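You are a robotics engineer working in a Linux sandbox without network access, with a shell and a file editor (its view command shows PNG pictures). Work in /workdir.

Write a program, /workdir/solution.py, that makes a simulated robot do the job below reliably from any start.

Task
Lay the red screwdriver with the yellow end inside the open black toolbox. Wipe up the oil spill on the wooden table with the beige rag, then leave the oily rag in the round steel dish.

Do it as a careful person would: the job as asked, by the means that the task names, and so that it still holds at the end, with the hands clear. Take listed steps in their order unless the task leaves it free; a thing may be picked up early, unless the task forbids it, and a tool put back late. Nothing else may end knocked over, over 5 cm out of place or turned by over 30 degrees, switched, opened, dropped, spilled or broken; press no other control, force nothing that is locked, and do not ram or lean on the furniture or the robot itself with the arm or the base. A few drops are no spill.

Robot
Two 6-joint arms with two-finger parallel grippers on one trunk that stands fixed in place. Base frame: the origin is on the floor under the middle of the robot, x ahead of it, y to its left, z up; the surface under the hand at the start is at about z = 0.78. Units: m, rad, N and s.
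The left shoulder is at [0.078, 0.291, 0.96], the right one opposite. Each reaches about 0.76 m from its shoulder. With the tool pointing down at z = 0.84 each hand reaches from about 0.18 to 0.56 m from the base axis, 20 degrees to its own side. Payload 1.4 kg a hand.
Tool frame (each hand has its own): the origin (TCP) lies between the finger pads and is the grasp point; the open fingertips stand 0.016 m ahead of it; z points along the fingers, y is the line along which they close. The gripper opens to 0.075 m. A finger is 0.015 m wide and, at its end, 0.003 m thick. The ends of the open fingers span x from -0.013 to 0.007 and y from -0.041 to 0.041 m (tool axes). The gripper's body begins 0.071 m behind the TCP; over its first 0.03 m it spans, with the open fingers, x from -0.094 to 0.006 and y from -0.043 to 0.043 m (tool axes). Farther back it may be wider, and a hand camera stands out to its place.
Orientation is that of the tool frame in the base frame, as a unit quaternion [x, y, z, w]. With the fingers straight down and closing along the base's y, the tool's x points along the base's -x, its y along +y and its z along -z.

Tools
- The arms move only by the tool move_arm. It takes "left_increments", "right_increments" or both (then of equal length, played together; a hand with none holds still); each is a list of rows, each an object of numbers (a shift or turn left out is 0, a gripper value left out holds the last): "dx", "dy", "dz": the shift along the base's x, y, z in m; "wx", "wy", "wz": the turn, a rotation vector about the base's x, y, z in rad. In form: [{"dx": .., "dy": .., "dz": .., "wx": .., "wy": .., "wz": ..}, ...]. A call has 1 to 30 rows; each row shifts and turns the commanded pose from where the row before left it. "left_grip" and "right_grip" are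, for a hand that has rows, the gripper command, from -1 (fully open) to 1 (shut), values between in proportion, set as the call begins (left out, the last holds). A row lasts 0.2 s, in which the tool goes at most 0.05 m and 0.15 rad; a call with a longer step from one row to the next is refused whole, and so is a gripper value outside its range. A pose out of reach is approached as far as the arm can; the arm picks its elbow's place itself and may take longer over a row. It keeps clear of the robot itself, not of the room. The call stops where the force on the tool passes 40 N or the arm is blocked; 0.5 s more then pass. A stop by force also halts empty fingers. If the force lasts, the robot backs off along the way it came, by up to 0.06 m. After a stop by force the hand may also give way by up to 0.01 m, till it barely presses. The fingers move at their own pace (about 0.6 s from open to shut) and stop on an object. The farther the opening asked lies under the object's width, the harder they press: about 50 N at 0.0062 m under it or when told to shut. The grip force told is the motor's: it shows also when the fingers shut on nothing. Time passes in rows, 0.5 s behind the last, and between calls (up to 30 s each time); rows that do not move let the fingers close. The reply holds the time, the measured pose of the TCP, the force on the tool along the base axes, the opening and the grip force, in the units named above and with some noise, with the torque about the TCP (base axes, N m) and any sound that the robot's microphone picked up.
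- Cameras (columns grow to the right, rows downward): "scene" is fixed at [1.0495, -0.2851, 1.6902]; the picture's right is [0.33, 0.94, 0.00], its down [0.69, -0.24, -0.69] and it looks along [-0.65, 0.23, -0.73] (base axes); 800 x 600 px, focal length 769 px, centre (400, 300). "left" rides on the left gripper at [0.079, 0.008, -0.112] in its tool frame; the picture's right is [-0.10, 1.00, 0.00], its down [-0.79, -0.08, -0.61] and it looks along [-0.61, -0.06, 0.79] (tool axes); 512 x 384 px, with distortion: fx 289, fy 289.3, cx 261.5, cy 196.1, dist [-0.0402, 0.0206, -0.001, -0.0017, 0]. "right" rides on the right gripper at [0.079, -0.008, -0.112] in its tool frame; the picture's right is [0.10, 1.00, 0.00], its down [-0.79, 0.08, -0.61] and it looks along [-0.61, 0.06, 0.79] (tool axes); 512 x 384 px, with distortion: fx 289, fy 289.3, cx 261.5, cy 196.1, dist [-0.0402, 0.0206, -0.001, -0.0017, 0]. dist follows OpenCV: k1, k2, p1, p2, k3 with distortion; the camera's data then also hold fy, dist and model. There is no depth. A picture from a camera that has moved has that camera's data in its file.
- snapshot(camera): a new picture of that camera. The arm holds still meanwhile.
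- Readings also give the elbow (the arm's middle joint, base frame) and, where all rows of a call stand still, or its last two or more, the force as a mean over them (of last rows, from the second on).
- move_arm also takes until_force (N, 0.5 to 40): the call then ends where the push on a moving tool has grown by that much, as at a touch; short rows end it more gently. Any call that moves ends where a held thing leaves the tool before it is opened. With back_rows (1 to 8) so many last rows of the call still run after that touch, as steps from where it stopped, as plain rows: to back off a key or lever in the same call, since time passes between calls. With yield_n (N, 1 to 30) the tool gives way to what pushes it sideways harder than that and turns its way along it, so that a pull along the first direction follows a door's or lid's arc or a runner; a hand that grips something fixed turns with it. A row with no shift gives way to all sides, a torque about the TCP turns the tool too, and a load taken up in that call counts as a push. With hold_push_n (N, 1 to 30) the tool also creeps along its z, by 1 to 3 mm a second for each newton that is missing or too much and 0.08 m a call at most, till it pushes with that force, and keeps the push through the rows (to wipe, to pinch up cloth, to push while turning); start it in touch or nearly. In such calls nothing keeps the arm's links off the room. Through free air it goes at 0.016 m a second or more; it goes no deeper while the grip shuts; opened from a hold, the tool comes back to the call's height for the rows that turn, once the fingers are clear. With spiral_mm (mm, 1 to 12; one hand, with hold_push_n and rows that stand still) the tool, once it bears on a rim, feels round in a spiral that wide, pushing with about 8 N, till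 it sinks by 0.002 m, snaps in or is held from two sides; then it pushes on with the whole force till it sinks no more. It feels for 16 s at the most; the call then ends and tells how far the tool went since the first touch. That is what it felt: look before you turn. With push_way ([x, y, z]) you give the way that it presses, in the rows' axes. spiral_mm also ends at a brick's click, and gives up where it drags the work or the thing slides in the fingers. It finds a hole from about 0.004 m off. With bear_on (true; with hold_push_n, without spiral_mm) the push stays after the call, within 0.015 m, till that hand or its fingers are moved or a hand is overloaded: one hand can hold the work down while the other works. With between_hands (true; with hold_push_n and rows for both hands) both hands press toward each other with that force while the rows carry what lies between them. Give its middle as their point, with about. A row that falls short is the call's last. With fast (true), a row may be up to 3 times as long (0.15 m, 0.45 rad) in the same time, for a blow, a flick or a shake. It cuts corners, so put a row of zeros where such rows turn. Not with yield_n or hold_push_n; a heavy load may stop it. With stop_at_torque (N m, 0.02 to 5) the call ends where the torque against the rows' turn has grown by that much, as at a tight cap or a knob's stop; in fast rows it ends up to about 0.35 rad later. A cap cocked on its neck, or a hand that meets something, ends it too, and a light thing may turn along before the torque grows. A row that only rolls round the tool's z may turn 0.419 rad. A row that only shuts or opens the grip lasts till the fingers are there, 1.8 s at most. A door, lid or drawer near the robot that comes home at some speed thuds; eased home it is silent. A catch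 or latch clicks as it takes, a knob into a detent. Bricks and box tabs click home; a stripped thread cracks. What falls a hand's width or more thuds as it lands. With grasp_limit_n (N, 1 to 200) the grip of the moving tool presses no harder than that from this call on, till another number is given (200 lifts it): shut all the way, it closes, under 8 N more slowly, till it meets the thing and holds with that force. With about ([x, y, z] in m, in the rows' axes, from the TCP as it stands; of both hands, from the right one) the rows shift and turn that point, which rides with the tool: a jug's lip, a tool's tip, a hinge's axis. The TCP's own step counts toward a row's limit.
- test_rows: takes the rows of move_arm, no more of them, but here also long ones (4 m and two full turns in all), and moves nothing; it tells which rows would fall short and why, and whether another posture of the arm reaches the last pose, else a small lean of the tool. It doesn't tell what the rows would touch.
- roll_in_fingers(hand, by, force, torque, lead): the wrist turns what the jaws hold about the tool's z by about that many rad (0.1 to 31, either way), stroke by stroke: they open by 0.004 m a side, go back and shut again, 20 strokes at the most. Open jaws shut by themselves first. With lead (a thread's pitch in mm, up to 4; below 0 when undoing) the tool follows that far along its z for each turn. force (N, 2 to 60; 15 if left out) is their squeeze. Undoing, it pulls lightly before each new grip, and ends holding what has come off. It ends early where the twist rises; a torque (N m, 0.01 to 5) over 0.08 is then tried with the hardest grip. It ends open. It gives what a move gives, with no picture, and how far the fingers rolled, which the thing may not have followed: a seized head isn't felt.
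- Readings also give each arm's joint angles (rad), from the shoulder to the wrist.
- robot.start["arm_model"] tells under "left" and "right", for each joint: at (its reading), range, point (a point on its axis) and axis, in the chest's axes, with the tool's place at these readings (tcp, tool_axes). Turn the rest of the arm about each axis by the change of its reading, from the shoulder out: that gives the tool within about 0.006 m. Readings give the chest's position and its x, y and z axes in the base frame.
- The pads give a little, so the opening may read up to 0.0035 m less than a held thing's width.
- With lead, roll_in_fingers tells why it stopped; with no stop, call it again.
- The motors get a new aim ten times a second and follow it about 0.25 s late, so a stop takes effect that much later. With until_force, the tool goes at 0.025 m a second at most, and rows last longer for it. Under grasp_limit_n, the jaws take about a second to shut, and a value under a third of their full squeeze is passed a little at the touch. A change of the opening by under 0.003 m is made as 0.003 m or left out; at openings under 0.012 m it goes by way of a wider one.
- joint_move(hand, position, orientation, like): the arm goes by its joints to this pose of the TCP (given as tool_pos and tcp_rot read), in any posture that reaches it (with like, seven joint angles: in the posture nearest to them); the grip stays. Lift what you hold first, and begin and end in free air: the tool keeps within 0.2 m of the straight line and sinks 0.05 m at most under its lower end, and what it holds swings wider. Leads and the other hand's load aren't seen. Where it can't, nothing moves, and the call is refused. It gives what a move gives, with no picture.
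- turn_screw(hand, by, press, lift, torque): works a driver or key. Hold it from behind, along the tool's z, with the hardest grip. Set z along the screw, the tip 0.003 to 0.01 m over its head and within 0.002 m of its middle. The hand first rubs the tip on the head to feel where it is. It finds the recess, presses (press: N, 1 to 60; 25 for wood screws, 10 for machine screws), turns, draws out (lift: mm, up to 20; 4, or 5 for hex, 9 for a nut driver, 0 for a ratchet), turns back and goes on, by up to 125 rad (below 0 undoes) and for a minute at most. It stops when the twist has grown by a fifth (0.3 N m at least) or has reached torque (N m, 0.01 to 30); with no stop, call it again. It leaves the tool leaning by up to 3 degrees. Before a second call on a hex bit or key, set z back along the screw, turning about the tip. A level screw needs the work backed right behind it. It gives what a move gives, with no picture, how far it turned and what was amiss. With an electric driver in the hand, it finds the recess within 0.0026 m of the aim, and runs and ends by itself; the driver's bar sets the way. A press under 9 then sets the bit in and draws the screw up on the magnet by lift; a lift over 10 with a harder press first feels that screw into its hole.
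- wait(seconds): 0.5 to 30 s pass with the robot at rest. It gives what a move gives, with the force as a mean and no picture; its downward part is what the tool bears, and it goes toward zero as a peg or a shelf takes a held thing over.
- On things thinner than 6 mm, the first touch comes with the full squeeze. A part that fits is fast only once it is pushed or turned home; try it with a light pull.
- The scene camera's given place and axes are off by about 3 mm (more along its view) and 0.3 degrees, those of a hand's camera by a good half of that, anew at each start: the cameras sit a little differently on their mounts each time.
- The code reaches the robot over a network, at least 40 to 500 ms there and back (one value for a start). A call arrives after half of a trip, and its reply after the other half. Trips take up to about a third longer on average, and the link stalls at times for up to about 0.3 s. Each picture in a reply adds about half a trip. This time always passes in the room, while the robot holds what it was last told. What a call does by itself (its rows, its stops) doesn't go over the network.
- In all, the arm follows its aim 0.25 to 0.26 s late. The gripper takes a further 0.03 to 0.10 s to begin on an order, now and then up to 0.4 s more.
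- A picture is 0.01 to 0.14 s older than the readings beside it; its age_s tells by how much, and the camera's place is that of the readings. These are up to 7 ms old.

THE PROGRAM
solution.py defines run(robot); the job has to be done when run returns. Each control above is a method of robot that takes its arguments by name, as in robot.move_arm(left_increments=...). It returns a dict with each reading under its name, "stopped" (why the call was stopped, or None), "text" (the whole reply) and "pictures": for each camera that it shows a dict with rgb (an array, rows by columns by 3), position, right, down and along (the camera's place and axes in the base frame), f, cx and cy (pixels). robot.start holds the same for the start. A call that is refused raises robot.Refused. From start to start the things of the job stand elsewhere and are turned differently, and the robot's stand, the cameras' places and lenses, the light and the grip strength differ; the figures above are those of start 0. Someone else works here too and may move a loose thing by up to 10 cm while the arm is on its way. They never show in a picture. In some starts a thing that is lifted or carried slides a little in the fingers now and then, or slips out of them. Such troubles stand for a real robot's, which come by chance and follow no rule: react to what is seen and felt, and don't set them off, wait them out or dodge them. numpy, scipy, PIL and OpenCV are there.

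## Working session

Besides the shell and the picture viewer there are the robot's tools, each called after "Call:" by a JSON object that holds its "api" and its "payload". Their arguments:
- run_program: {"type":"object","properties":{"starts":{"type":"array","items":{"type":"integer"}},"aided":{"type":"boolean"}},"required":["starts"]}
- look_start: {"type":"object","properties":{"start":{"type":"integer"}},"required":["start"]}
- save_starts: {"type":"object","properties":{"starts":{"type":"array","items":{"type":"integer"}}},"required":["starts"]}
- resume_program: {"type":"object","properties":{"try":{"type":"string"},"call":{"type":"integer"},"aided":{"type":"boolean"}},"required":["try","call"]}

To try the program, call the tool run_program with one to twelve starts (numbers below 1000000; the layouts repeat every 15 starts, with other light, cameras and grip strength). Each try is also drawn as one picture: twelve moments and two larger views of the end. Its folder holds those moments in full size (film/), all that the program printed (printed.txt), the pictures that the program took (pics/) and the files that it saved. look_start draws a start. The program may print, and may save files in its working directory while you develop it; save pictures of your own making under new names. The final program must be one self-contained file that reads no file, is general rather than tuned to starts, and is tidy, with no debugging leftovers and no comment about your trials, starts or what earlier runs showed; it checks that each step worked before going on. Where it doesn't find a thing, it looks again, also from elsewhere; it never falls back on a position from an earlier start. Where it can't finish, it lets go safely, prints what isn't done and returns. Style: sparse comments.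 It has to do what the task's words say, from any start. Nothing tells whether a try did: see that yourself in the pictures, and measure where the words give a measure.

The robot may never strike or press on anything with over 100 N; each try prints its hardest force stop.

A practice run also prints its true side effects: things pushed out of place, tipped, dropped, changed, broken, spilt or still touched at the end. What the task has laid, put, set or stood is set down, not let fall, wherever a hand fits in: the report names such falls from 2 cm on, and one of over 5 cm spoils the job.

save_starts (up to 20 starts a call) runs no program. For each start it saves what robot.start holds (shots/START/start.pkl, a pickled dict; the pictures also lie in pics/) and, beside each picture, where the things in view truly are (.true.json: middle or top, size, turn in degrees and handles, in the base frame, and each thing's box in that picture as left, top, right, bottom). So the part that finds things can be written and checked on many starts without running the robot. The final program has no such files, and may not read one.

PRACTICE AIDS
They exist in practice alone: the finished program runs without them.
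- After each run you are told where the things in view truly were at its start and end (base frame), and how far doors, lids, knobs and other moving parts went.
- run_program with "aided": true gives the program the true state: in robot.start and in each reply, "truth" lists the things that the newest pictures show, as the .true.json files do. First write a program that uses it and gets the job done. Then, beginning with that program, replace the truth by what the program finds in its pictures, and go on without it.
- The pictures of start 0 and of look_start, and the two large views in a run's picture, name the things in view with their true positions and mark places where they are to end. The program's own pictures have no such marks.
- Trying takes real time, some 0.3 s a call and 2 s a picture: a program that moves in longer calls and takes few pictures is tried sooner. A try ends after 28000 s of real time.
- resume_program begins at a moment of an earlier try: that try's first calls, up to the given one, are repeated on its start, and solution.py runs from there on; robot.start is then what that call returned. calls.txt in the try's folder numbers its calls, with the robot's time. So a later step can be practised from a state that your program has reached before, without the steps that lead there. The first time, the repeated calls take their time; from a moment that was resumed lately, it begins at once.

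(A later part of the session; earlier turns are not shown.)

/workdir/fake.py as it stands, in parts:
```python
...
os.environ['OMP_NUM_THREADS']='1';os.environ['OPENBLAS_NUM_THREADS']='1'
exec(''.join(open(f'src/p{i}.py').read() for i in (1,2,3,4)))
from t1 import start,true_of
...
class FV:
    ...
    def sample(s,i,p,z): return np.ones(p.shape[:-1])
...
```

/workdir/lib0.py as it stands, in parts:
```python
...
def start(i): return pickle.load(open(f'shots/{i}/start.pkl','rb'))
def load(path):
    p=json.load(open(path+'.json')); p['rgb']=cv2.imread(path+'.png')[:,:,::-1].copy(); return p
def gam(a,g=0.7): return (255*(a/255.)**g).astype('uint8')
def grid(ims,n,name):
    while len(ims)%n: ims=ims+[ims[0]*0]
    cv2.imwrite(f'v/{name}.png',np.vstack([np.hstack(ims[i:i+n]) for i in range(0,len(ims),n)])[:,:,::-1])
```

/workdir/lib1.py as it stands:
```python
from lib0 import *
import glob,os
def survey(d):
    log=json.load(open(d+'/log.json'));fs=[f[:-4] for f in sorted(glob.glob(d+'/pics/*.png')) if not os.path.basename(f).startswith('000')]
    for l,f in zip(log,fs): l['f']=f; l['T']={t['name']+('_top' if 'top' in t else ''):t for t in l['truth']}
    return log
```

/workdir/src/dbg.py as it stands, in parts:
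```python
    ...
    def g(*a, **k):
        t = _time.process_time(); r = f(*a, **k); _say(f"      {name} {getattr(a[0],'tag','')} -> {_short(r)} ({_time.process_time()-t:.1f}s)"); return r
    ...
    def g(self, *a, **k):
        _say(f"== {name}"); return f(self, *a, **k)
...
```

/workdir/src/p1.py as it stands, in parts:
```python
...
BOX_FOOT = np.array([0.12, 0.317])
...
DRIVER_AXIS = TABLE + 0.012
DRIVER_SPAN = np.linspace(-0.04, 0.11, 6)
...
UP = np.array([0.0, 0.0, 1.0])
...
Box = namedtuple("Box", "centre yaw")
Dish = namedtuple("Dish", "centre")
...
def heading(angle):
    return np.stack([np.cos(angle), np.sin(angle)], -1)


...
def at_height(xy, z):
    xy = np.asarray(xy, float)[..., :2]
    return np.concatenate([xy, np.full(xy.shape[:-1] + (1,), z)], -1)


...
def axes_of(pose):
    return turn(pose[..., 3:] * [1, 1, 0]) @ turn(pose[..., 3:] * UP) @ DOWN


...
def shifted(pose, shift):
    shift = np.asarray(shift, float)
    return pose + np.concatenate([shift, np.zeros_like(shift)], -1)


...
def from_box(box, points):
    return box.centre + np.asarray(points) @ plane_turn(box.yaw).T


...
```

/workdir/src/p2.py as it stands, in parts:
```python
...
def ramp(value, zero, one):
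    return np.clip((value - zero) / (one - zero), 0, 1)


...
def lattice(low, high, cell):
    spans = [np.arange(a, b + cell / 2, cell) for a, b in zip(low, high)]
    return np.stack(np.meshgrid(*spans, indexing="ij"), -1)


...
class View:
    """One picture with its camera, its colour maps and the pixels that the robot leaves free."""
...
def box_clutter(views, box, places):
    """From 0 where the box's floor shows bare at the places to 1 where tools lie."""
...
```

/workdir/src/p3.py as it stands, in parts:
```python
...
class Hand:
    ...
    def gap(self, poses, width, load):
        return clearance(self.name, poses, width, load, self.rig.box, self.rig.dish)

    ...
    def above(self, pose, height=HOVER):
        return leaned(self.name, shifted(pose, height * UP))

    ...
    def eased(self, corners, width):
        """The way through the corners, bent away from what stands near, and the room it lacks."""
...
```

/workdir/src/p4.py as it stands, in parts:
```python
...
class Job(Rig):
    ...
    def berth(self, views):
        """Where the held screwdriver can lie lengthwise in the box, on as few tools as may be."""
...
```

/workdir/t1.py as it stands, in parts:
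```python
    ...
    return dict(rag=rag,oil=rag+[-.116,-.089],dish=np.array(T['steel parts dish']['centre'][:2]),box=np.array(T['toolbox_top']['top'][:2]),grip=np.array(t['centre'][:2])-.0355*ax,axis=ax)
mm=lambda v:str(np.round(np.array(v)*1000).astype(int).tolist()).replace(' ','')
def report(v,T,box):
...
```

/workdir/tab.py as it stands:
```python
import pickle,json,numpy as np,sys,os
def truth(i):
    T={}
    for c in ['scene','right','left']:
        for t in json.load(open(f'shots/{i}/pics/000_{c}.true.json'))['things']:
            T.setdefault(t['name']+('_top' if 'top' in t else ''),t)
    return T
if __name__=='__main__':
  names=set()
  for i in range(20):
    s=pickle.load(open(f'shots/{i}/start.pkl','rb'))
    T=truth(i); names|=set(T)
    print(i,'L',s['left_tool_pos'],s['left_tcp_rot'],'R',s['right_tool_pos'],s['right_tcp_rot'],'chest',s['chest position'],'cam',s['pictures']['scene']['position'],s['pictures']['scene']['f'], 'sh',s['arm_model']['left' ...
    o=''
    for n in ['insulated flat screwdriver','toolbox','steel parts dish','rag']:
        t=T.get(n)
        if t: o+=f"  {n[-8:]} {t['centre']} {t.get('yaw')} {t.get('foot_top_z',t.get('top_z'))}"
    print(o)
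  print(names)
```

```bash
cd /workdir && grep -v "truth rag\|truth steel" runs/012_start6/log.txt | cut -c1-220; echo; grep -v "truth rag\|truth steel" runs/012_start7/log.txt | cut -c1-330 | uniq | head -80
```

```text
== survey
      truth insulated flat screwdriver [0.283, -0.231, 0.792] 163.0 0
      truth insulated flat screwdriver [0.283, -0.231, 0.792] 163.0 0
      truth insulated flat screwdriver [0.283, -0.231, 0.792] 163.0 0
      find_box  -> Box(centre=array([ 0.532, -0.44 ]), yaw=np.float64(0.0)) (1.7s)
      find_dish 000_scene -> Dish(centre=array([0.302, 0.168])) (0.1s)
1 t3.7 l n6 to [ 0.27  0.33  1.    0.    0.   -0.4 ] err [3. 2. 0.] F [5.6, -0.9, 2.2] w 0.0749 gap 0.063  ["left joints allow a turn about the tool's z of: [1.571, -2.793]"]
2 t5.1 r n4 to [ 0.27 -0.3   1.    0.    0.    0.4 ] err [ 5.  1. -1.] F [1.2, 0.4, 0.9] w 0.0749 gap 0.059  ["right joints allow a turn about the tool's z of: [2.618, -1.745]"]
      truth insulated flat screwdriver [0.283, -0.231, 0.792] 163.0 0
      truth insulated flat screwdriver [0.283, -0.231, 0.792] 163.0 0
      truth insulated flat screwdriver [0.283, -0.231, 0.792] 163.0 0
6 t8.6 r n10 to [ 0.29 -0.38  1.    0.    0.    1.5 ] err [ 1.  0. -0.] F [-0.7, -0.7, -0.5] w 0.0749 gap 0.061  ["right joints allow a turn about the tool's z of: [4.014, -0.349]"]
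      truth insulated flat screwdriver [0.283, -0.231, 0.792] 163.0 0
      truth insulated flat screwdriver [0.283, -0.231, 0.792] 163.0 0
      find_box  -> Box(centre=array([ 0.532, -0.44 ]), yaw=np.float64(0.0)) (1.8s)
== stow_driver
== locate
      truth insulated flat screwdriver [0.283, -0.231, 0.792] 163.0 0
      find_driver 009_scene -> Driver(centre=array([ 0.244, -0.222]), axis=None) (0.0s)
10 t13.7 r n10 to [ 0.241 -0.223  0.956 -0.07   0.166  0.4  ] err [-1. -1.  1.] F [-2.0, -2.1, 1.3] w 0.0749 gap 0.059  ["right joints allow a turn about the tool's z of: [2.094, -2.094]"]
      truth insulated flat screwdriver [0.283, -0.231, 0.792] 163.0 0
      find_driver 011_right -> Driver(centre=array([ 0.321, -0.225]), axis=array([-0.943,  0.331])) (0.0s)
12 t15.2 r n3 to [ 0.288 -0.234  0.952  0.006 -0.019  0.282] err [-3. -1. -4.] F [-2.1, -0.3, -2.0] w 0.0749 gap 0.060  ["right joints allow a turn about the tool's z of: [2.094, -2.094]"]
      truth insulated flat screwdriver [0.283, -0.231, 0.792] 163.0 0
      find_driver 013_right -> Driver(centre=array([ 0.328, -0.225]), axis=array([-0.946,  0.323])) (0.0s)
== take_driver
14 t20.4 r n21 to [ 0.314 -0.22   0.86  -0.209 -0.341  2.592] err [-1.  3.  1.] F [-1.4, -1.7, 1.6] w 0.0589 gap 0.032  ["right joints allow a turn about the tool's z of: [4.189, 0.0]"]
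      truth insulated flat screwdriver [0.283, -0.231, 0.792] 163.0 0
      find_driver 015_right -> Driver(centre=array([ 0.312, -0.227]), axis=array([-0.959,  0.284])) (0.0s)
16 t21.5 r n1 to [ 0.309 -0.225  0.861 -0.253 -0.317  2.647] err [-1.  2. -1.] F [-3.2, -2.6, -0.3] w 0.0589 gap 0.032  ["right joints allow a turn about the tool's z of: [4.363, 0.0]"]
      truth insulated flat screwdriver [0.283, -0.231, 0.792] 163.0 0
      find_driver 017_right -> Driver(centre=array([ 0.311, -0.229]), axis=array([-0.949,  0.315])) (0.0s)
18 t23.4 r n5 to [ 0.308 -0.227  0.796 -0.253 -0.317  2.647] err [1. 4. 3.] F [-2.7, 2.3, 6.3] w 0.0589 gap 0.020  ["right joints allow a turn about the tool's z of: [4.363, 0.0]"]
      truth insulated flat screwdriver [0.283, -0.231, 0.792] 163.0 0
      find_driver 019_right -> Driver(centre=array([ 0.309, -0.236]), axis=array([-0.946,  0.323])) (0.0s)
20 t25.2 r n4 to [ 0.308 -0.227  0.796 -0.253 -0.317  2.647] err [2. 3. 2.] F [-0.1, 3.2, 1.6] w 0.0251 gap 0.020  ["right joints allow a turn about the tool's z of: [4.363, 0.0]"]
      truth insulated flat screwdriver [0.291, -0.22, 0.791] 155.0 5
      find_driver 021_right -> Driver(centre=array([ 0.316, -0.237]), axis=None) (0.0s)
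== lay_driver
22 t26.9 r n4 to [ 0.308 -0.227  0.861 -0.253 -0.317  2.647] err [-4. -2. -4.] F [0.3, 0.6, -3.2] w 0.0251 gap 0.019  ["right joints allow a turn about the tool's z of: [4.363, 0.0]"]
23 t30.5 r n14 to [ 0.502 -0.435  0.984 -0.391  0.     1.571] err [-0.  3. -1.] F [-9.7, 0.0, -2.8] w 0.0251 gap 0.019  ["right joints allow a turn about the tool's z of: [0.524, -0.349]"]
      truth insulated flat screwdriver [0.502, -0.396, 0.977] 95.0 10
      truth insulated flat screwdriver [0.502, -0.396, 0.977] 95.0 10
      find_box  -> Box(centre=array([ 0.532, -0.44 ]), yaw=np.float64(0.0)) (1.7s)
      refit_near_rim 024_right -> Box(centre=array([ 0.537, -0.44 ]), yaw=np.float64(0.0)) (0.0s)
26 t34.5 r n6 to [ 0.488 -0.585  0.865 -0.391  0.066  1.585] err [-3.  2. -1.] F [-9.0, 2.8, -0.2] w 0.0251 gap 0.035  ["right joints allow a turn about the tool's z of: [1.396, 0.0]"]
27 t36.3 r n6 to [ 0.488 -0.585  0.8   -0.391  0.066  1.585] err [ 4. -5. 25.] F [-0.1, -0.4, 6.6] w 0.0251 gap 0.029  ["right joints allow a turn about the tool's z of: [4.189, 0.0]"]
28 t38.0 r n4 to [ 0.488 -0.585  0.8   -0.391  0.066  1.585] err [ 1. -4. 24.] F [-4.5, 2.8, 6.7] w 0.0399 gap 0.025  ["right joints allow a turn about the tool's z of: [4.189, 0.0]"]
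29 t39.4 r n4 to [ 0.488 -0.585  0.865 -0.391  0.066  1.585] err [-3.  1. -9.] F [0.4, 0.5, -2.1] w 0.0403 gap 0.025  ["right joints allow a turn about the tool's z of: [1.396, 0.0]"]
      truth insulated flat screwdriver [0.491, -0.545, 0.813] 93.0 9
      find_driver 030_right -> Driver(centre=array([ 0.487, -0.593]), axis=array([0.051, 0.999])) (0.0s)
== withdraw
31 t43.4 r n15 to [ 0.27 -0.3   1.    0.    0.    0.4 ] err [-1. -1. -5.] F [-1.1, -1.6, -3.3] w 0.0403 gap 0.032  ["right joints allow a turn about the tool's z of: [2.618, -1.745]"]
== withdraw
32 t44.2 l n1 to [ 0.27  0.33  1.    0.    0.   -0.4 ] err [3. 2. 0.] F [3.2, -1.0, 1.4] w 0.0749 gap 0.071  ["left joints allow a turn about the tool's z of: [1.571, -2.793]"]

== survey
      truth insulated flat screwdriver [0.22, -0.158, 0.792] 146.0 0
      find_box  -> Box(centre=array([ 0.472, -0.296]), yaw=np.float64(0.0)) (1.7s)
      find_dish 000_scene -> Dish(centre=array([0.23 , 0.188])) (0.1s)
1 t2.6 l n4 to [ 0.3    0.273  0.873  0.015 -0.681 -0.268] err [-59.  38.  -2.] F [-1.9, 1.8, -0.9] w 0.0749 gap -0.076  ["left hand out of reach, approached as far as the arm can: row 1 (row 1: the arm would meet the robot's body; short by 0.013 m and 0.0 rad)", "left joints allow a turn about the tool's z of: [1.222, 0.0]"]
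== survey
2 t4.1 l n4 to [ 0.301  0.271  0.871  0.015 -0.67  -0.268] err [-1.  1. -1.] F [-3.0, 1.4, -0.6] w 0.0749 gap -0.080  ["left joints allow a turn about the tool's z of: [2.094, -2.269]"]
3 t6.0 l n6 to [ 0.27  0.33  1.    0.    0.   -0.4 ] err [ 1. -1. -0.] F [-5.0, -2.1, -3.5] w 0.0749 gap -0.024  ["left joints allow a turn about the tool's z of: [1.571, -2.618]"]
4 t7.5 r n4 to [ 0.301 -0.352  0.874 -0.    -0.685  0.262] err [-3.  2. -2.] F [-2.9, 1.9, -0.2] w 0.0749 gap -0.075  ["right joints allow a turn about the tool's z of: [2.793, -1.571]"]
5 t9.6 r n7 to [ 0.27 -0.3   1.    0.    0.    0.4 ] err [-2. -1.  0.] F [-3.7, -1.0, -2.6] w 0.0749 gap -0.029  ["right joints allow a turn about the tool's z of: [2.618, -1.745]"]
      truth insulated flat screwdriver [0.22, -0.158, 0.792] 146.0 0
9 t13.2 r n10 to [ 0.29 -0.38  1.    0.    0.    1.5 ] err [2. 1. 1.] F [0.1, 0.2, -1.2] w 0.0749 gap 0.054  ["right joints allow a turn about the tool's z of: [4.014, -0.349]"]
      truth insulated flat screwdriver [0.22, -0.158, 0.792] 146.0 0
      find_box  -> Box(centre=array([ 0.472, -0.296]), yaw=np.float64(0.0)) (1.8s)
== stow_driver
== locate
      truth insulated flat screwdriver [0.22, -0.158, 0.792] 146.0 0
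      find_driver 012_scene -> Driver(centre=array([ 0.173, -0.137]), axis=None) (0.0s)
13 t19.1 r n12 to [ 0.21  -0.136  0.952 -0.082  0.057  2.765] err [-2. -4.  1.] F [-3.3, -4.2, -2.1] w 0.0749 gap 0.034  ["right joints allow a turn about the tool's z of: [4.014, -0.175]"]
      truth insulated flat screwdriver [0.22, -0.158, 0.792] 146.0 0
      find_driver 014_right -> Driver(centre=array([ 0.239, -0.165]), axis=array([-0.818,  0.575])) (0.0s)
15 t23.9 r n19 to [ 0.217 -0.182  0.954 -0.012  0.016  0.647] err [-0.  0.  0.] F [0.8, 1.3, 1.5] w 0.0749 gap 0.039  ["right joints allow a turn about the tool's z of: [2.094, -2.094]"]
      truth insulated flat screwdriver [0.22, -0.158, 0.792] 146.0 0
      find_driver 016_right -> Driver(centre=array([ 0.254, -0.163]), axis=array([-0.806,  0.592])) (0.0s)
== take_driver
17 t27.5 r n12 to [ 0.232 -0.148  0.86  -0.069 -0.323 -0.655] err [-0. -1.  2.] F [3.1, 2.8, 0.2] w 0.0499 gap 0.027  ["right joints allow a turn about the tool's z of: [0.524, -3.665]"]
      truth insulated flat screwdriver [0.22, -0.158, 0.792] 146.0 0
      find_driver 018_right -> Driver(centre=array([ 0.267, -0.175]), axis=array([-0.822,  0.57 ])) (0.0s)
19 t30.1 r n6 to [ 0.254 -0.166  0.861 -0.227 -0.285 -1.298] err [-2. -1. -0.] F [-1.6, -3.9, -1.1] w 0.0739 gap 0.023  ["right joints allow a turn about the tool's z of: [0.0, -4.363]"]
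      truth insulated flat screwdriver [0.22, -0.158, 0.792] 146.0 0
      find_driver 020_right -> Driver(centre=array([ 0.263, -0.177]), axis=array([-0.821,  0.571])) (0.0s)
21 t32.0 r n5 to [ 0.25  -0.169  0.796 -0.227 -0.285 -1.298] err [-1.  0. 11.] F [-2.7, -2.7, 14.3] w 0.0739 gap 0.011  ["right joints allow a turn about the tool's z of: [0.0, -2.967]"]
      truth insulated flat screwdriver [0.22, -0.158, 0.792] 146.0 0
      find_driver 022_right -> Driver(centre=array([ 0.266, -0.182]), axis=array([-0.833,  0.554])) (0.0s)
23 t34.3 r n4 to [ 0.25  -0.169  0.796 -0.227 -0.285 -1.298] err [-15.  -7.   6.] F [-3.6, -1.6, 11.2] w 0.0256 gap 0.026  ["right joints allow a turn about the tool's z of: [0.0, -3.142]"]
      truth insulated flat screwdriver [0.225, -0.153, 0.792] 112.0 0
      find_driver 024_right -> Driver(centre=array([ 0.228, -0.144]), axis=None) (0.0s)
== lay_driver
25 t36.1 r n4 to [ 0.25  -0.169  0.861 -0.227 -0.285 -1.298] err [-6. -2. -4.] F [-1.1, -0.2, -3.4] w 0.0256 gap 0.014  ["right joints allow a turn about the tool's z of: [0.0, -4.363]"]
== stow_driver
== lay_driver
== stow_driver
== lay_driver
== stow_driver
== lay_driver
== stow_driver
== lay_driver
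== stow_driver
== lay_driver
== stow_driver
== lay_driver
== stow_driver
== lay_driver
== withdraw
26 t41.6 r n1 to [ 0.25  -0.169  0.861 -0.227 -0.285 -1.298] err [-6. -2. -4.] F [-0.4, 0.7, -1.9] w 0.0256 gap 0.014  ["right joints allow a turn about the tool's z of: [0.0, -4.363]"]
27 t43.5 r n6 to [ 0.25  -0.169  0.796 -0.227 -0.285 -1.298] err [-2.  2.  7.] F [-3.3, -0.8, 11.8] w 0.0256 gap 0.014  ["right joints allow a turn about the tool's z of: [0.0, -3.142]"]
28 t45.2 r n4 to [ 0.25  -0.169  0.796 -0.227 -0.285 -1.298] err [4. 4. 9.] F [-2.4, -0.6, 9.7] w 0.0397 gap 0.026  ["right joints allow a turn about the tool's z of: [0.0, -3.142]"]
29 t46.7 r n4 to [ 0.25  -0.169  0.861 -0.227 -0.285 -1.298] err [-2. -2. -3.] F [1.3, 1.3, -3.3] w 0.0397 gap 0.026  ["right joints allow a turn about the tool's z of: [0.0, -4.363]"]
30 t50.6 r n16 to [ 0.27 -0.3   1.    0.    0.    0.4 ] err [-2.  0.  0.] F [-3.3, 1.2, -2.4] w 0.0397 gap 0.033  ["right joints allow a turn about the tool's z of: [2.618, -1.745]"]
== withdraw
31 t51.5 l n1 to [ 0.27  0.33  1.    0.    0.   -0.4 ] err [ 2. -1.  0.] F [-2.5, -0.5, -2.3] w 0.0749 gap 0.071  ["left joints allow a turn about the tool's z of: [1.571, -2.618]"]
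```

View /workdir/runs/012_start6/film.png

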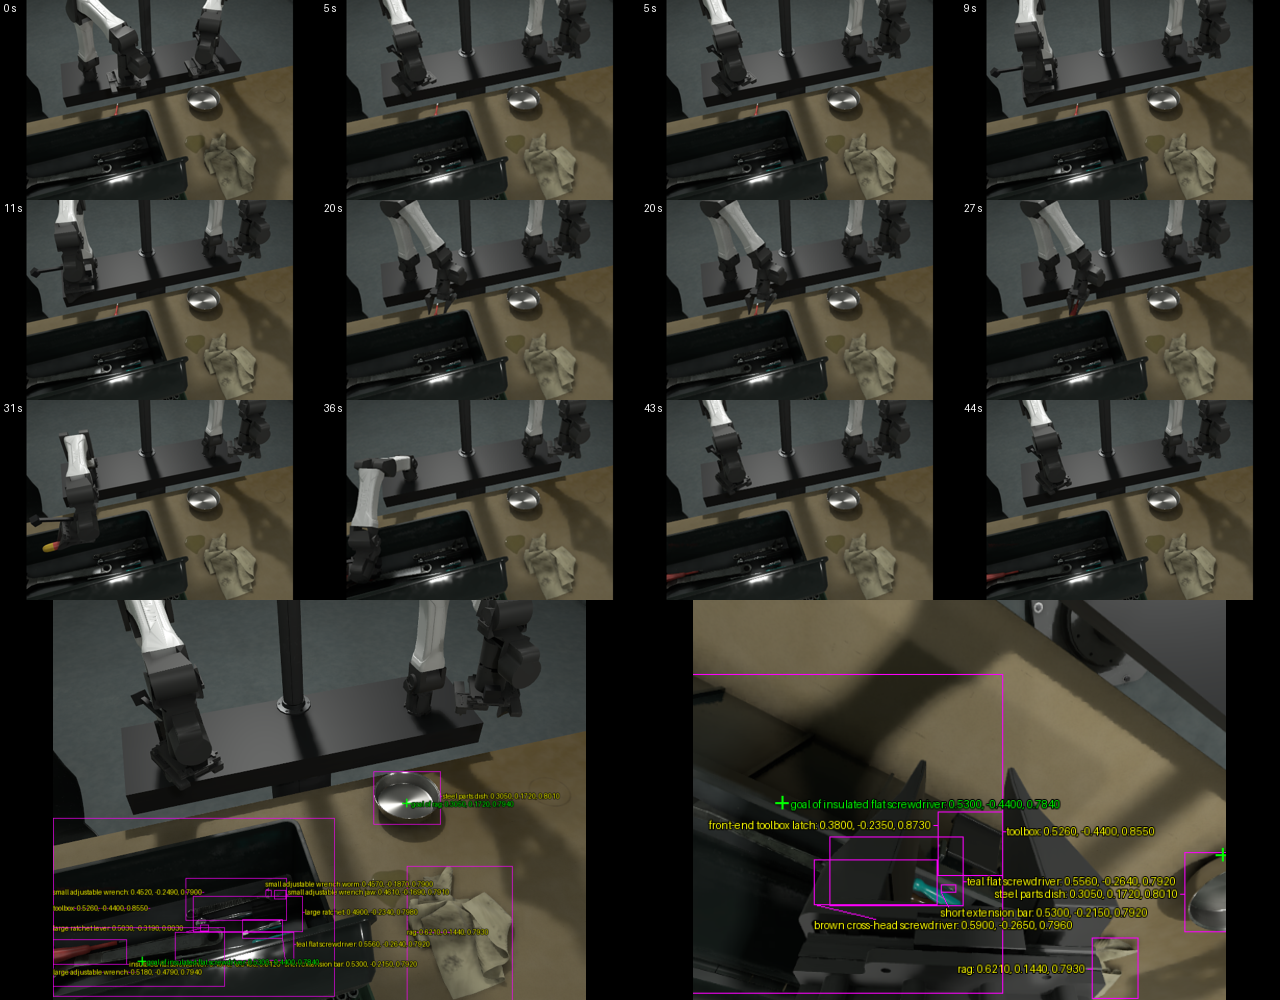

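```bash
cd /workdir && cat > rv.py <<'EOF'
import sys,time,json,glob,os
exec(''.join(open(f'src/p{i}.py').read() for i in (1,2,3,4)))
from lib0 import load,gam,grid
from t1 import true_of,mm
np.set_printoptions(precision=3,suppress=True,linewidth=200)
def run_views(d,want=None):
    C={};out={}
    for m in json.load(open(f'runs/{d}/meta.json')):
        n=m['tag'].split('_')[1];hands={h:(np.array(a[0]),a[1],np.array(a[2]).reshape(-1,3)) for h,a in m['hands'].items()}
        f=f"runs/{d}/pics/{m['tag']}"
        if want and m['tag'] not in want and len(C.get(n,[]))>=3: continue
        v=View(n,load(f),hands,C.setdefault(n,[]));v.m=m;v.hands=hands;v.tag=m['tag']
        v.box=m['box'] and Box(np.array(m['box'][0]),m['box'][1]);v.dish=m['dish'] and Dish(np.array(m['dish']));v.spill=m['spill'] and np.array(m['spill'])
        out[m['tag']]=v
    return out
def cm(a,lo,hi): return cv2.applyColorMap((ramp(a,lo,hi)*255).astype('uint8'),cv2.COLORMAP_JET)[:,:,::-1]
def small(a,w=512,t=None):
    a=cv2.resize(np.ascontiguousarray(a),(w,w*3//4),interpolation=cv2.INTER_AREA)
    if t: cv2.putText(a,t,(3,14),0,.5,(255,255,0),1)
    return a
EOF
cat > t9.py <<'EOF'
from rv import *
ims=[]
for d in sys.argv[1:]:
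    V=run_views(d);vs=[v for v in V.values() if len(v.hands['right'][2])][:2];box=vs[0].box
    G=from_box(box,lattice(-BOX_FOOT+.002,BOX_FOOT-.002,.001))
    c=cm(box_clutter(vs,box,G),0,1)
    o=[gam(np.dstack([v.sample(v.rgb[...,k]*(.3+.7*v.free),G,DRIVER_AXIS) for k in range(3)]),.6) for v in vs]
    ims+=[cv2.resize(np.ascontiguousarray(x),(512,192)) for x in o+[c]]
grid(ims,3,'a')
EOF
python3 t9.py 012_start0 012_start4 012_start6
```

```text
Traceback (most recent call last):
  File "/workdir/t9.py", line 4, in <module>
    V=run_views(d);vs=[v for v in V.values() if len(v.hands['right'][2])][:2];box=vs[0].box
  File "/workdir/rv.py", line 12, in run_views
    v=View(n,load(f),hands,C.setdefault(n,[]));v.m=m;v.hands=hands;v.tag=m['tag']
             ~~~~^^^
  File "/workdir/lib0.py", line 29, in load
    p=json.load(open(path+'.json')); p['rgb']=cv2.imread(path+'.png')[:,:,::-1].copy(); return p
                ~~~~^^^^^^^^^^^^^^
FileNotFoundError: [Errno 2] No such file or directory: 'runs/012_start0/pics/003_scene.json'
```

View /workdir/v/a.png

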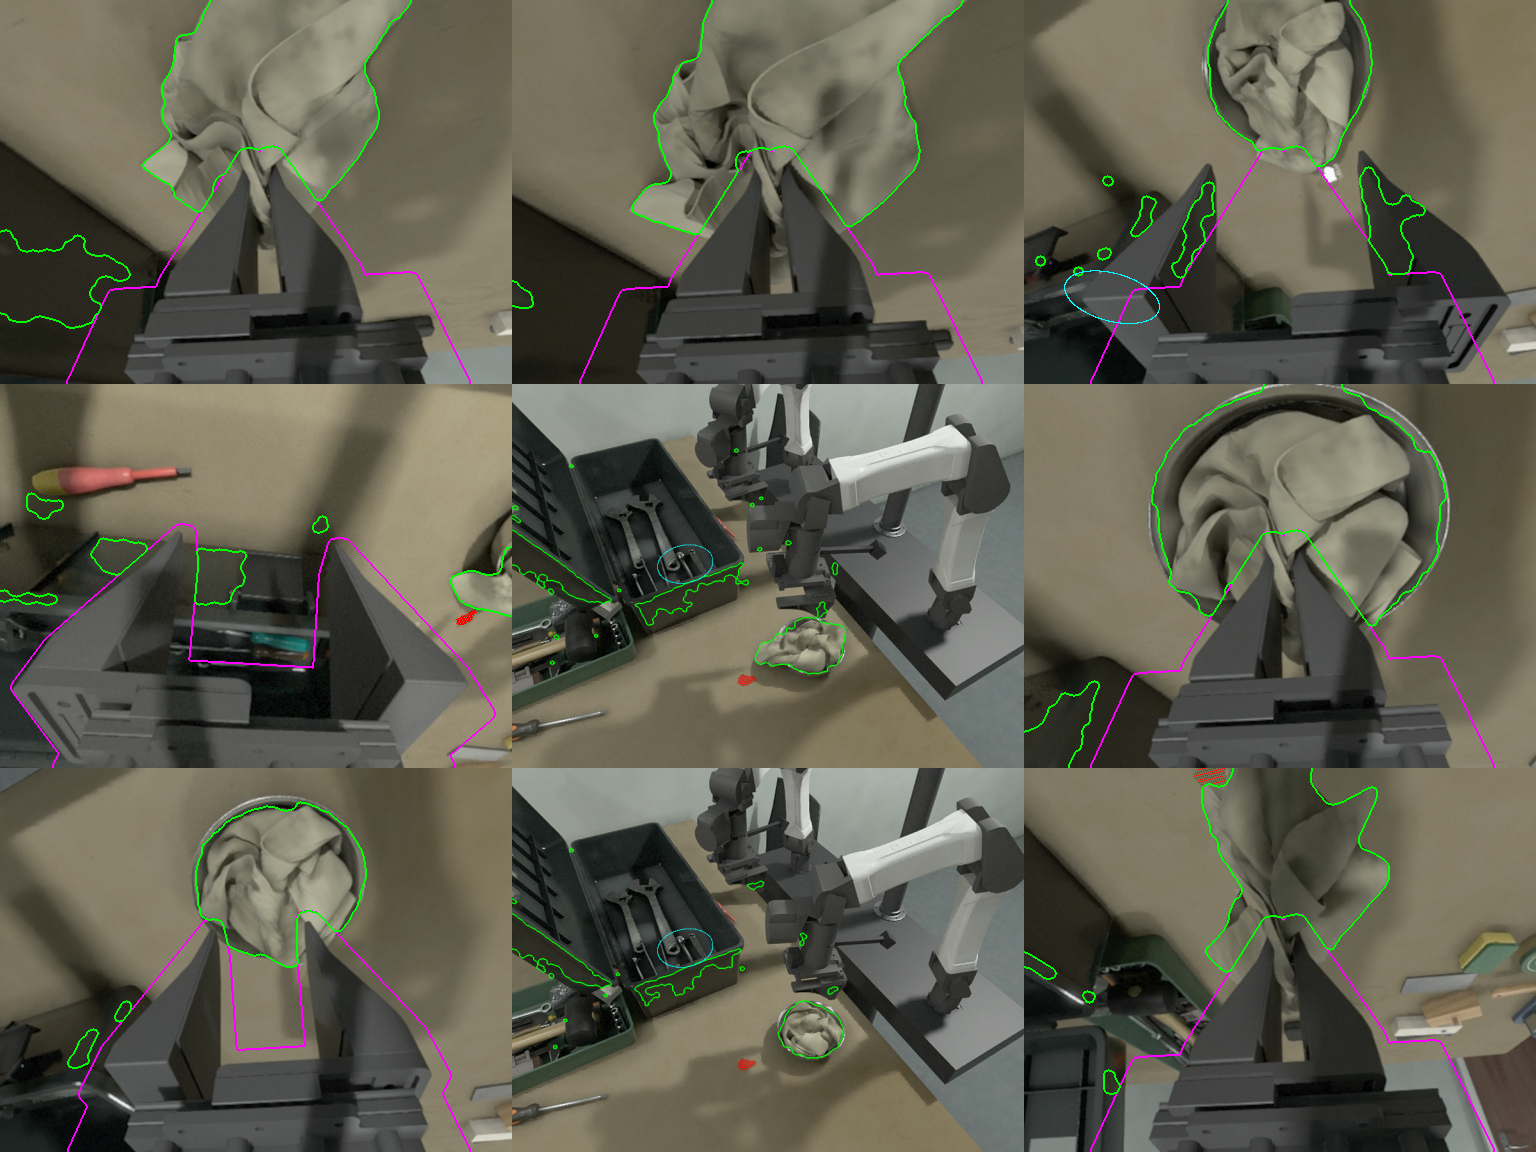

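```bash
cd /workdir && ls runs/012_start0/pics/*.png | xargs -n1 basename | tr '\n' ' '; head -8 runs/012_start0/calls.txt | cut -c1-100; python3 - <<'EOF'
s=open('rv.py').read()
s=s.replace("""f=f"runs/{d}/pics/{m['tag']}\"""","""K[n]=K.get(n,-1)+1;f=sorted(glob.glob(f'runs/{d}/pics/*_{n}.png'))[K[n]][:-4]""").replace("C={};out={}","C={};out={};K={}")
open('rv.py','w').write(s)
EOF
python3 t9.py 012_start0 012_start4 012_start6
```

```text
000_left.png 000_right.png 000_scene.png 004_scene.png 005_left.png 006_right.png 008_right.png 009_scene.png 010_scene.png 012_right.png 015_right.png 017_right.png 020_right.png 024_right.png 025_scene.png 031_right.png 1 3.8 s move_arm
2 5.9 s move_arm
3 6.3 s snapshot
4 6.9 s snapshot
5 7.4 s snapshot
6 10.5 s move_arm
7 10.9 s snapshot
8 11.4 s snapshot
```

View /workdir/v/a.png

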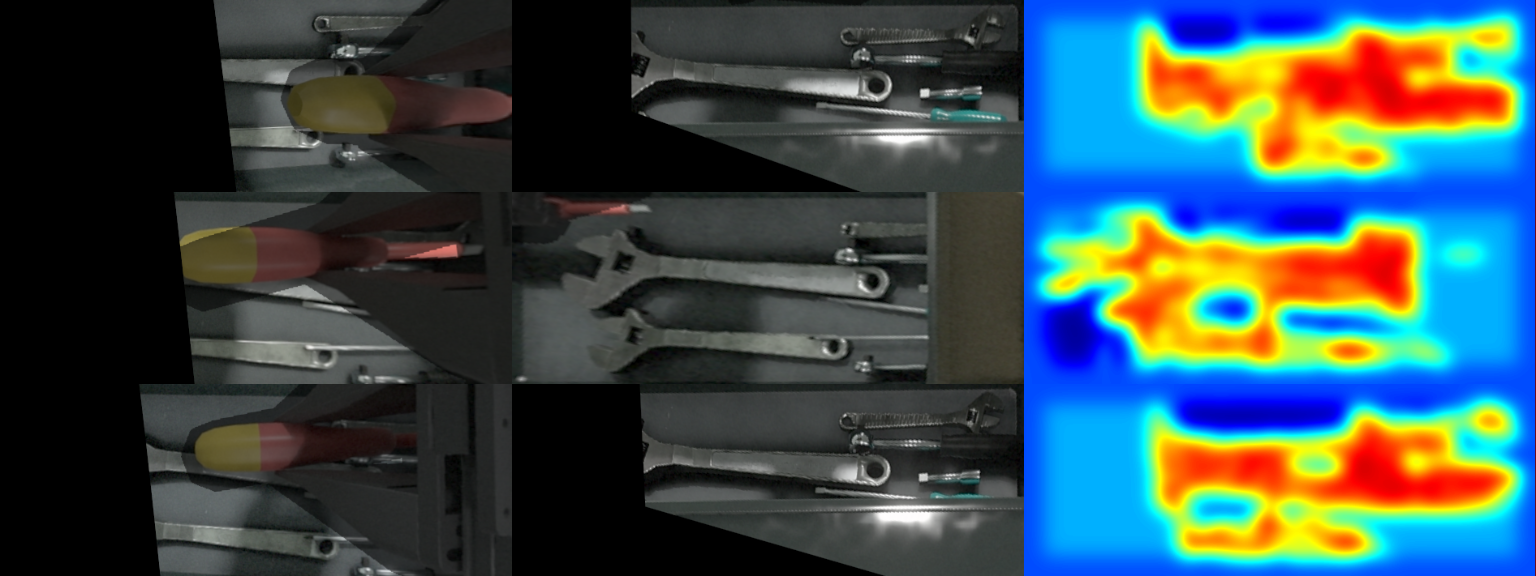

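```bash
cd /workdir && cat > t10.py <<'EOF'
from rv import *
from lib0 import start
class R: start=start(7)
J=Job(R);J.box=Box(np.array([.472,-.296]),0.);h=J.right
h.aim=np.array([0.25,-0.169,0.861,-0.227,-0.285,-1.298]);g=shifted(h.aim,[0,0,-.06])
J.state=dict(R.start,right_grip_width=.025)
for ax in [np.array([-.821,.571]),heading(np.radians(108))]:
    h.load=(at_height(np.array([.263,-.177])+np.outer(DRIVER_SPAN,ax),DRIVER_AXIS)-g[:3])@axes_of(g)
    goal=h.above(J.berth([]),.185);print(goal)
    for H in [None,.98,1.03]:
        c=[h.aim,goal] if H is None else [h.aim,*[shifted(e,(H-e[2])*UP) for e in (h.aim,goal)],goal]
        p,l=h.eased(c,.025);print(H,l,h.gap(p,.025,h.load))
        if H==.98: print(p[:14])
EOF
python3 t10.py
```

```text
[ 0.462 -0.291  0.981 -0.459 -0.04  -1.571]
None 0.013618990760956531 [0.005 0.015 0.017 0.02  0.025 0.019 0.023 0.024 0.015 0.021 0.026 0.032 0.035 0.04  0.048 0.045 0.042 0.037 0.035 0.036 0.04  0.045 0.054 0.047]
0.98 0.0023735750972712494 [0.005 0.011 0.021 0.028 0.028 0.028 0.028 0.028 0.031 0.032 0.032 0.037 0.037 0.035 0.035 0.035 0.035 0.035 0.036 0.035 0.035 0.035 0.036 0.036 0.035 0.035 0.035 0.037 0.042 0.048 0.056 0.047]
[[ 0.25  -0.169  0.861 -0.227 -0.285 -1.298]
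 [ 0.25  -0.169  0.873 -0.227 -0.285 -1.298]
 [ 0.25  -0.169  0.885 -0.227 -0.285 -1.298]
 [ 0.25  -0.169  0.896 -0.227 -0.285 -1.298]
 [ 0.25  -0.169  0.908 -0.227 -0.285 -1.298]
 [ 0.25  -0.169  0.92  -0.227 -0.285 -1.298]
 [ 0.25  -0.169  0.932 -0.227 -0.285 -1.298]
 [ 0.25  -0.169  0.943 -0.227 -0.285 -1.298]
 [ 0.251 -0.168  0.955 -0.227 -0.285 -1.298]
 [ 0.252 -0.167  0.967 -0.227 -0.285 -1.298]
 [ 0.252 -0.167  0.979 -0.227 -0.285 -1.298]
 [ 0.261 -0.173  0.98  -0.237 -0.274 -1.31 ]
 [ 0.27  -0.179  0.981 -0.248 -0.263 -1.323]
 [ 0.28  -0.186  0.982 -0.259 -0.251 -1.336]]
1.03 0.0015363288670806469 [0.005 0.011 0.021 0.028 0.028 0.028 0.028 0.028 0.031 0.032 0.033 0.034 0.035 0.035 0.035 0.034 0.045 0.051 0.059 0.067 0.076 0.083 0.082 0.081 0.081 0.081 0.082 0.082 0.081 0.08  0.08  0.08  0.081
 0.085 0.079 0.072 0.065 0.061 0.054 0.047]
[ 0.462 -0.293  0.981 -0.302 -0.02  -1.571]
None 0.014969201969518751 [0.039 0.041 0.036 0.036 0.035 0.037 0.037 0.033 0.031 0.02  0.034 0.058 0.053 0.045 0.04  0.04  0.043 0.05  0.058 0.068 0.076 0.065 0.054 0.043]
0.98 0.0018450856878037963 [0.039 0.037 0.036 0.035 0.035 0.035 0.035 0.035 0.035 0.034 0.033 0.037 0.041 0.042 0.037 0.035 0.034 0.035 0.035 0.035 0.034 0.034 0.036 0.04  0.046 0.054 0.062 0.071 0.078 0.066 0.054 0.043]
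[[ 0.25  -0.169  0.861 -0.227 -0.285 -1.298]
 [ 0.25  -0.169  0.873 -0.227 -0.285 -1.298]
 [ 0.25  -0.169  0.885 -0.227 -0.285 -1.298]
 [ 0.251 -0.168  0.896 -0.227 -0.285 -1.298]
 [ 0.252 -0.167  0.908 -0.227 -0.285 -1.298]
 [ 0.252 -0.166  0.92  -0.227 -0.285 -1.298]
 [ 0.253 -0.166  0.932 -0.227 -0.285 -1.298]
 [ 0.253 -0.165  0.943 -0.227 -0.285 -1.298]
 [ 0.253 -0.165  0.955 -0.227 -0.285 -1.298]
 [ 0.253 -0.166  0.967 -0.227 -0.285 -1.298]
 [ 0.252 -0.166  0.979 -0.227 -0.285 -1.298]
 [ 0.261 -0.173  0.98  -0.23  -0.273 -1.31 ]
 [ 0.27  -0.18   0.98  -0.234 -0.261 -1.323]
 [ 0.28  -0.186  0.98  -0.237 -0.248 -1.336]]
1.03 0.000916482337026861 [0.039 0.037 0.036 0.035 0.035 0.035 0.035 0.035 0.035 0.035 0.035 0.035 0.035 0.034 0.034 0.037 0.042 0.048 0.056 0.063 0.072 0.081 0.082 0.081 0.081 0.081 0.082 0.084 0.088 0.092 0.097 0.101 0.092
 0.084 0.076 0.068 0.061 0.054 0.05  0.043]
```

```bash
cd /workdir && sed -i 's/g=shifted(h.aim,\[0,0,-.06\])/g=shifted(h.aim,[-.015,-.007,-.059])/; s/,heading(np.radians(108))//; s/if H==.98: print(p\[:14\])/pass/' t10.py && python3 t10.py; grep -n "" runs/012_start7/calls.txt | sed -n 22,27p | cut -c1-200; cat runs/012_start7/printed.txt | head -5
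```

```text
[ 0.452 -0.291  0.981 -0.459 -0.04  -1.571]
None 0.03591475412407779 [ 0.013 -0.011 -0.017 -0.003  0.005 -0.002  0.003  0.009  0.014  0.019  0.024  0.029  0.034  0.04   0.045  0.042  0.037  0.035  0.036  0.038  0.042  0.048  0.057  0.057]
0.98 0.0398881263077212 [ 0.013 -0.023 -0.021 -0.004  0.018  0.038  0.045  0.042  0.039  0.038  0.036  0.035  0.035  0.035  0.036  0.035  0.035  0.035  0.035  0.035  0.035  0.035  0.035  0.036  0.035  0.035  0.038  0.043
  0.05   0.059  0.057]
1.03 0.03014691846125122 [ 0.013 -0.008 -0.011 -0.005  0.022  0.037  0.048  0.044  0.039  0.038  0.037  0.047  0.042  0.038  0.037  0.036  0.046  0.052  0.059  0.068  0.077  0.081  0.081  0.081  0.081  0.08   0.08   0.079
  0.078  0.078  0.08   0.082  0.085  0.089  0.078  0.075  0.068  0.061  0.057]
22:22 32.2 s snapshot
23:23 34.3 s move_arm
24:24 34.4 s snapshot
25:25 36.1 s move_arm
26:26 41.6 s move_arm
27:27 43.5 s move_arm
Trying again: the left arm stopped: out of reach.
Trying again: the right hand has no free way.
Trying again: the right hand has no free way.
Trying again: the right hand has no free way.
Trying again: the right hand has no free way.
```

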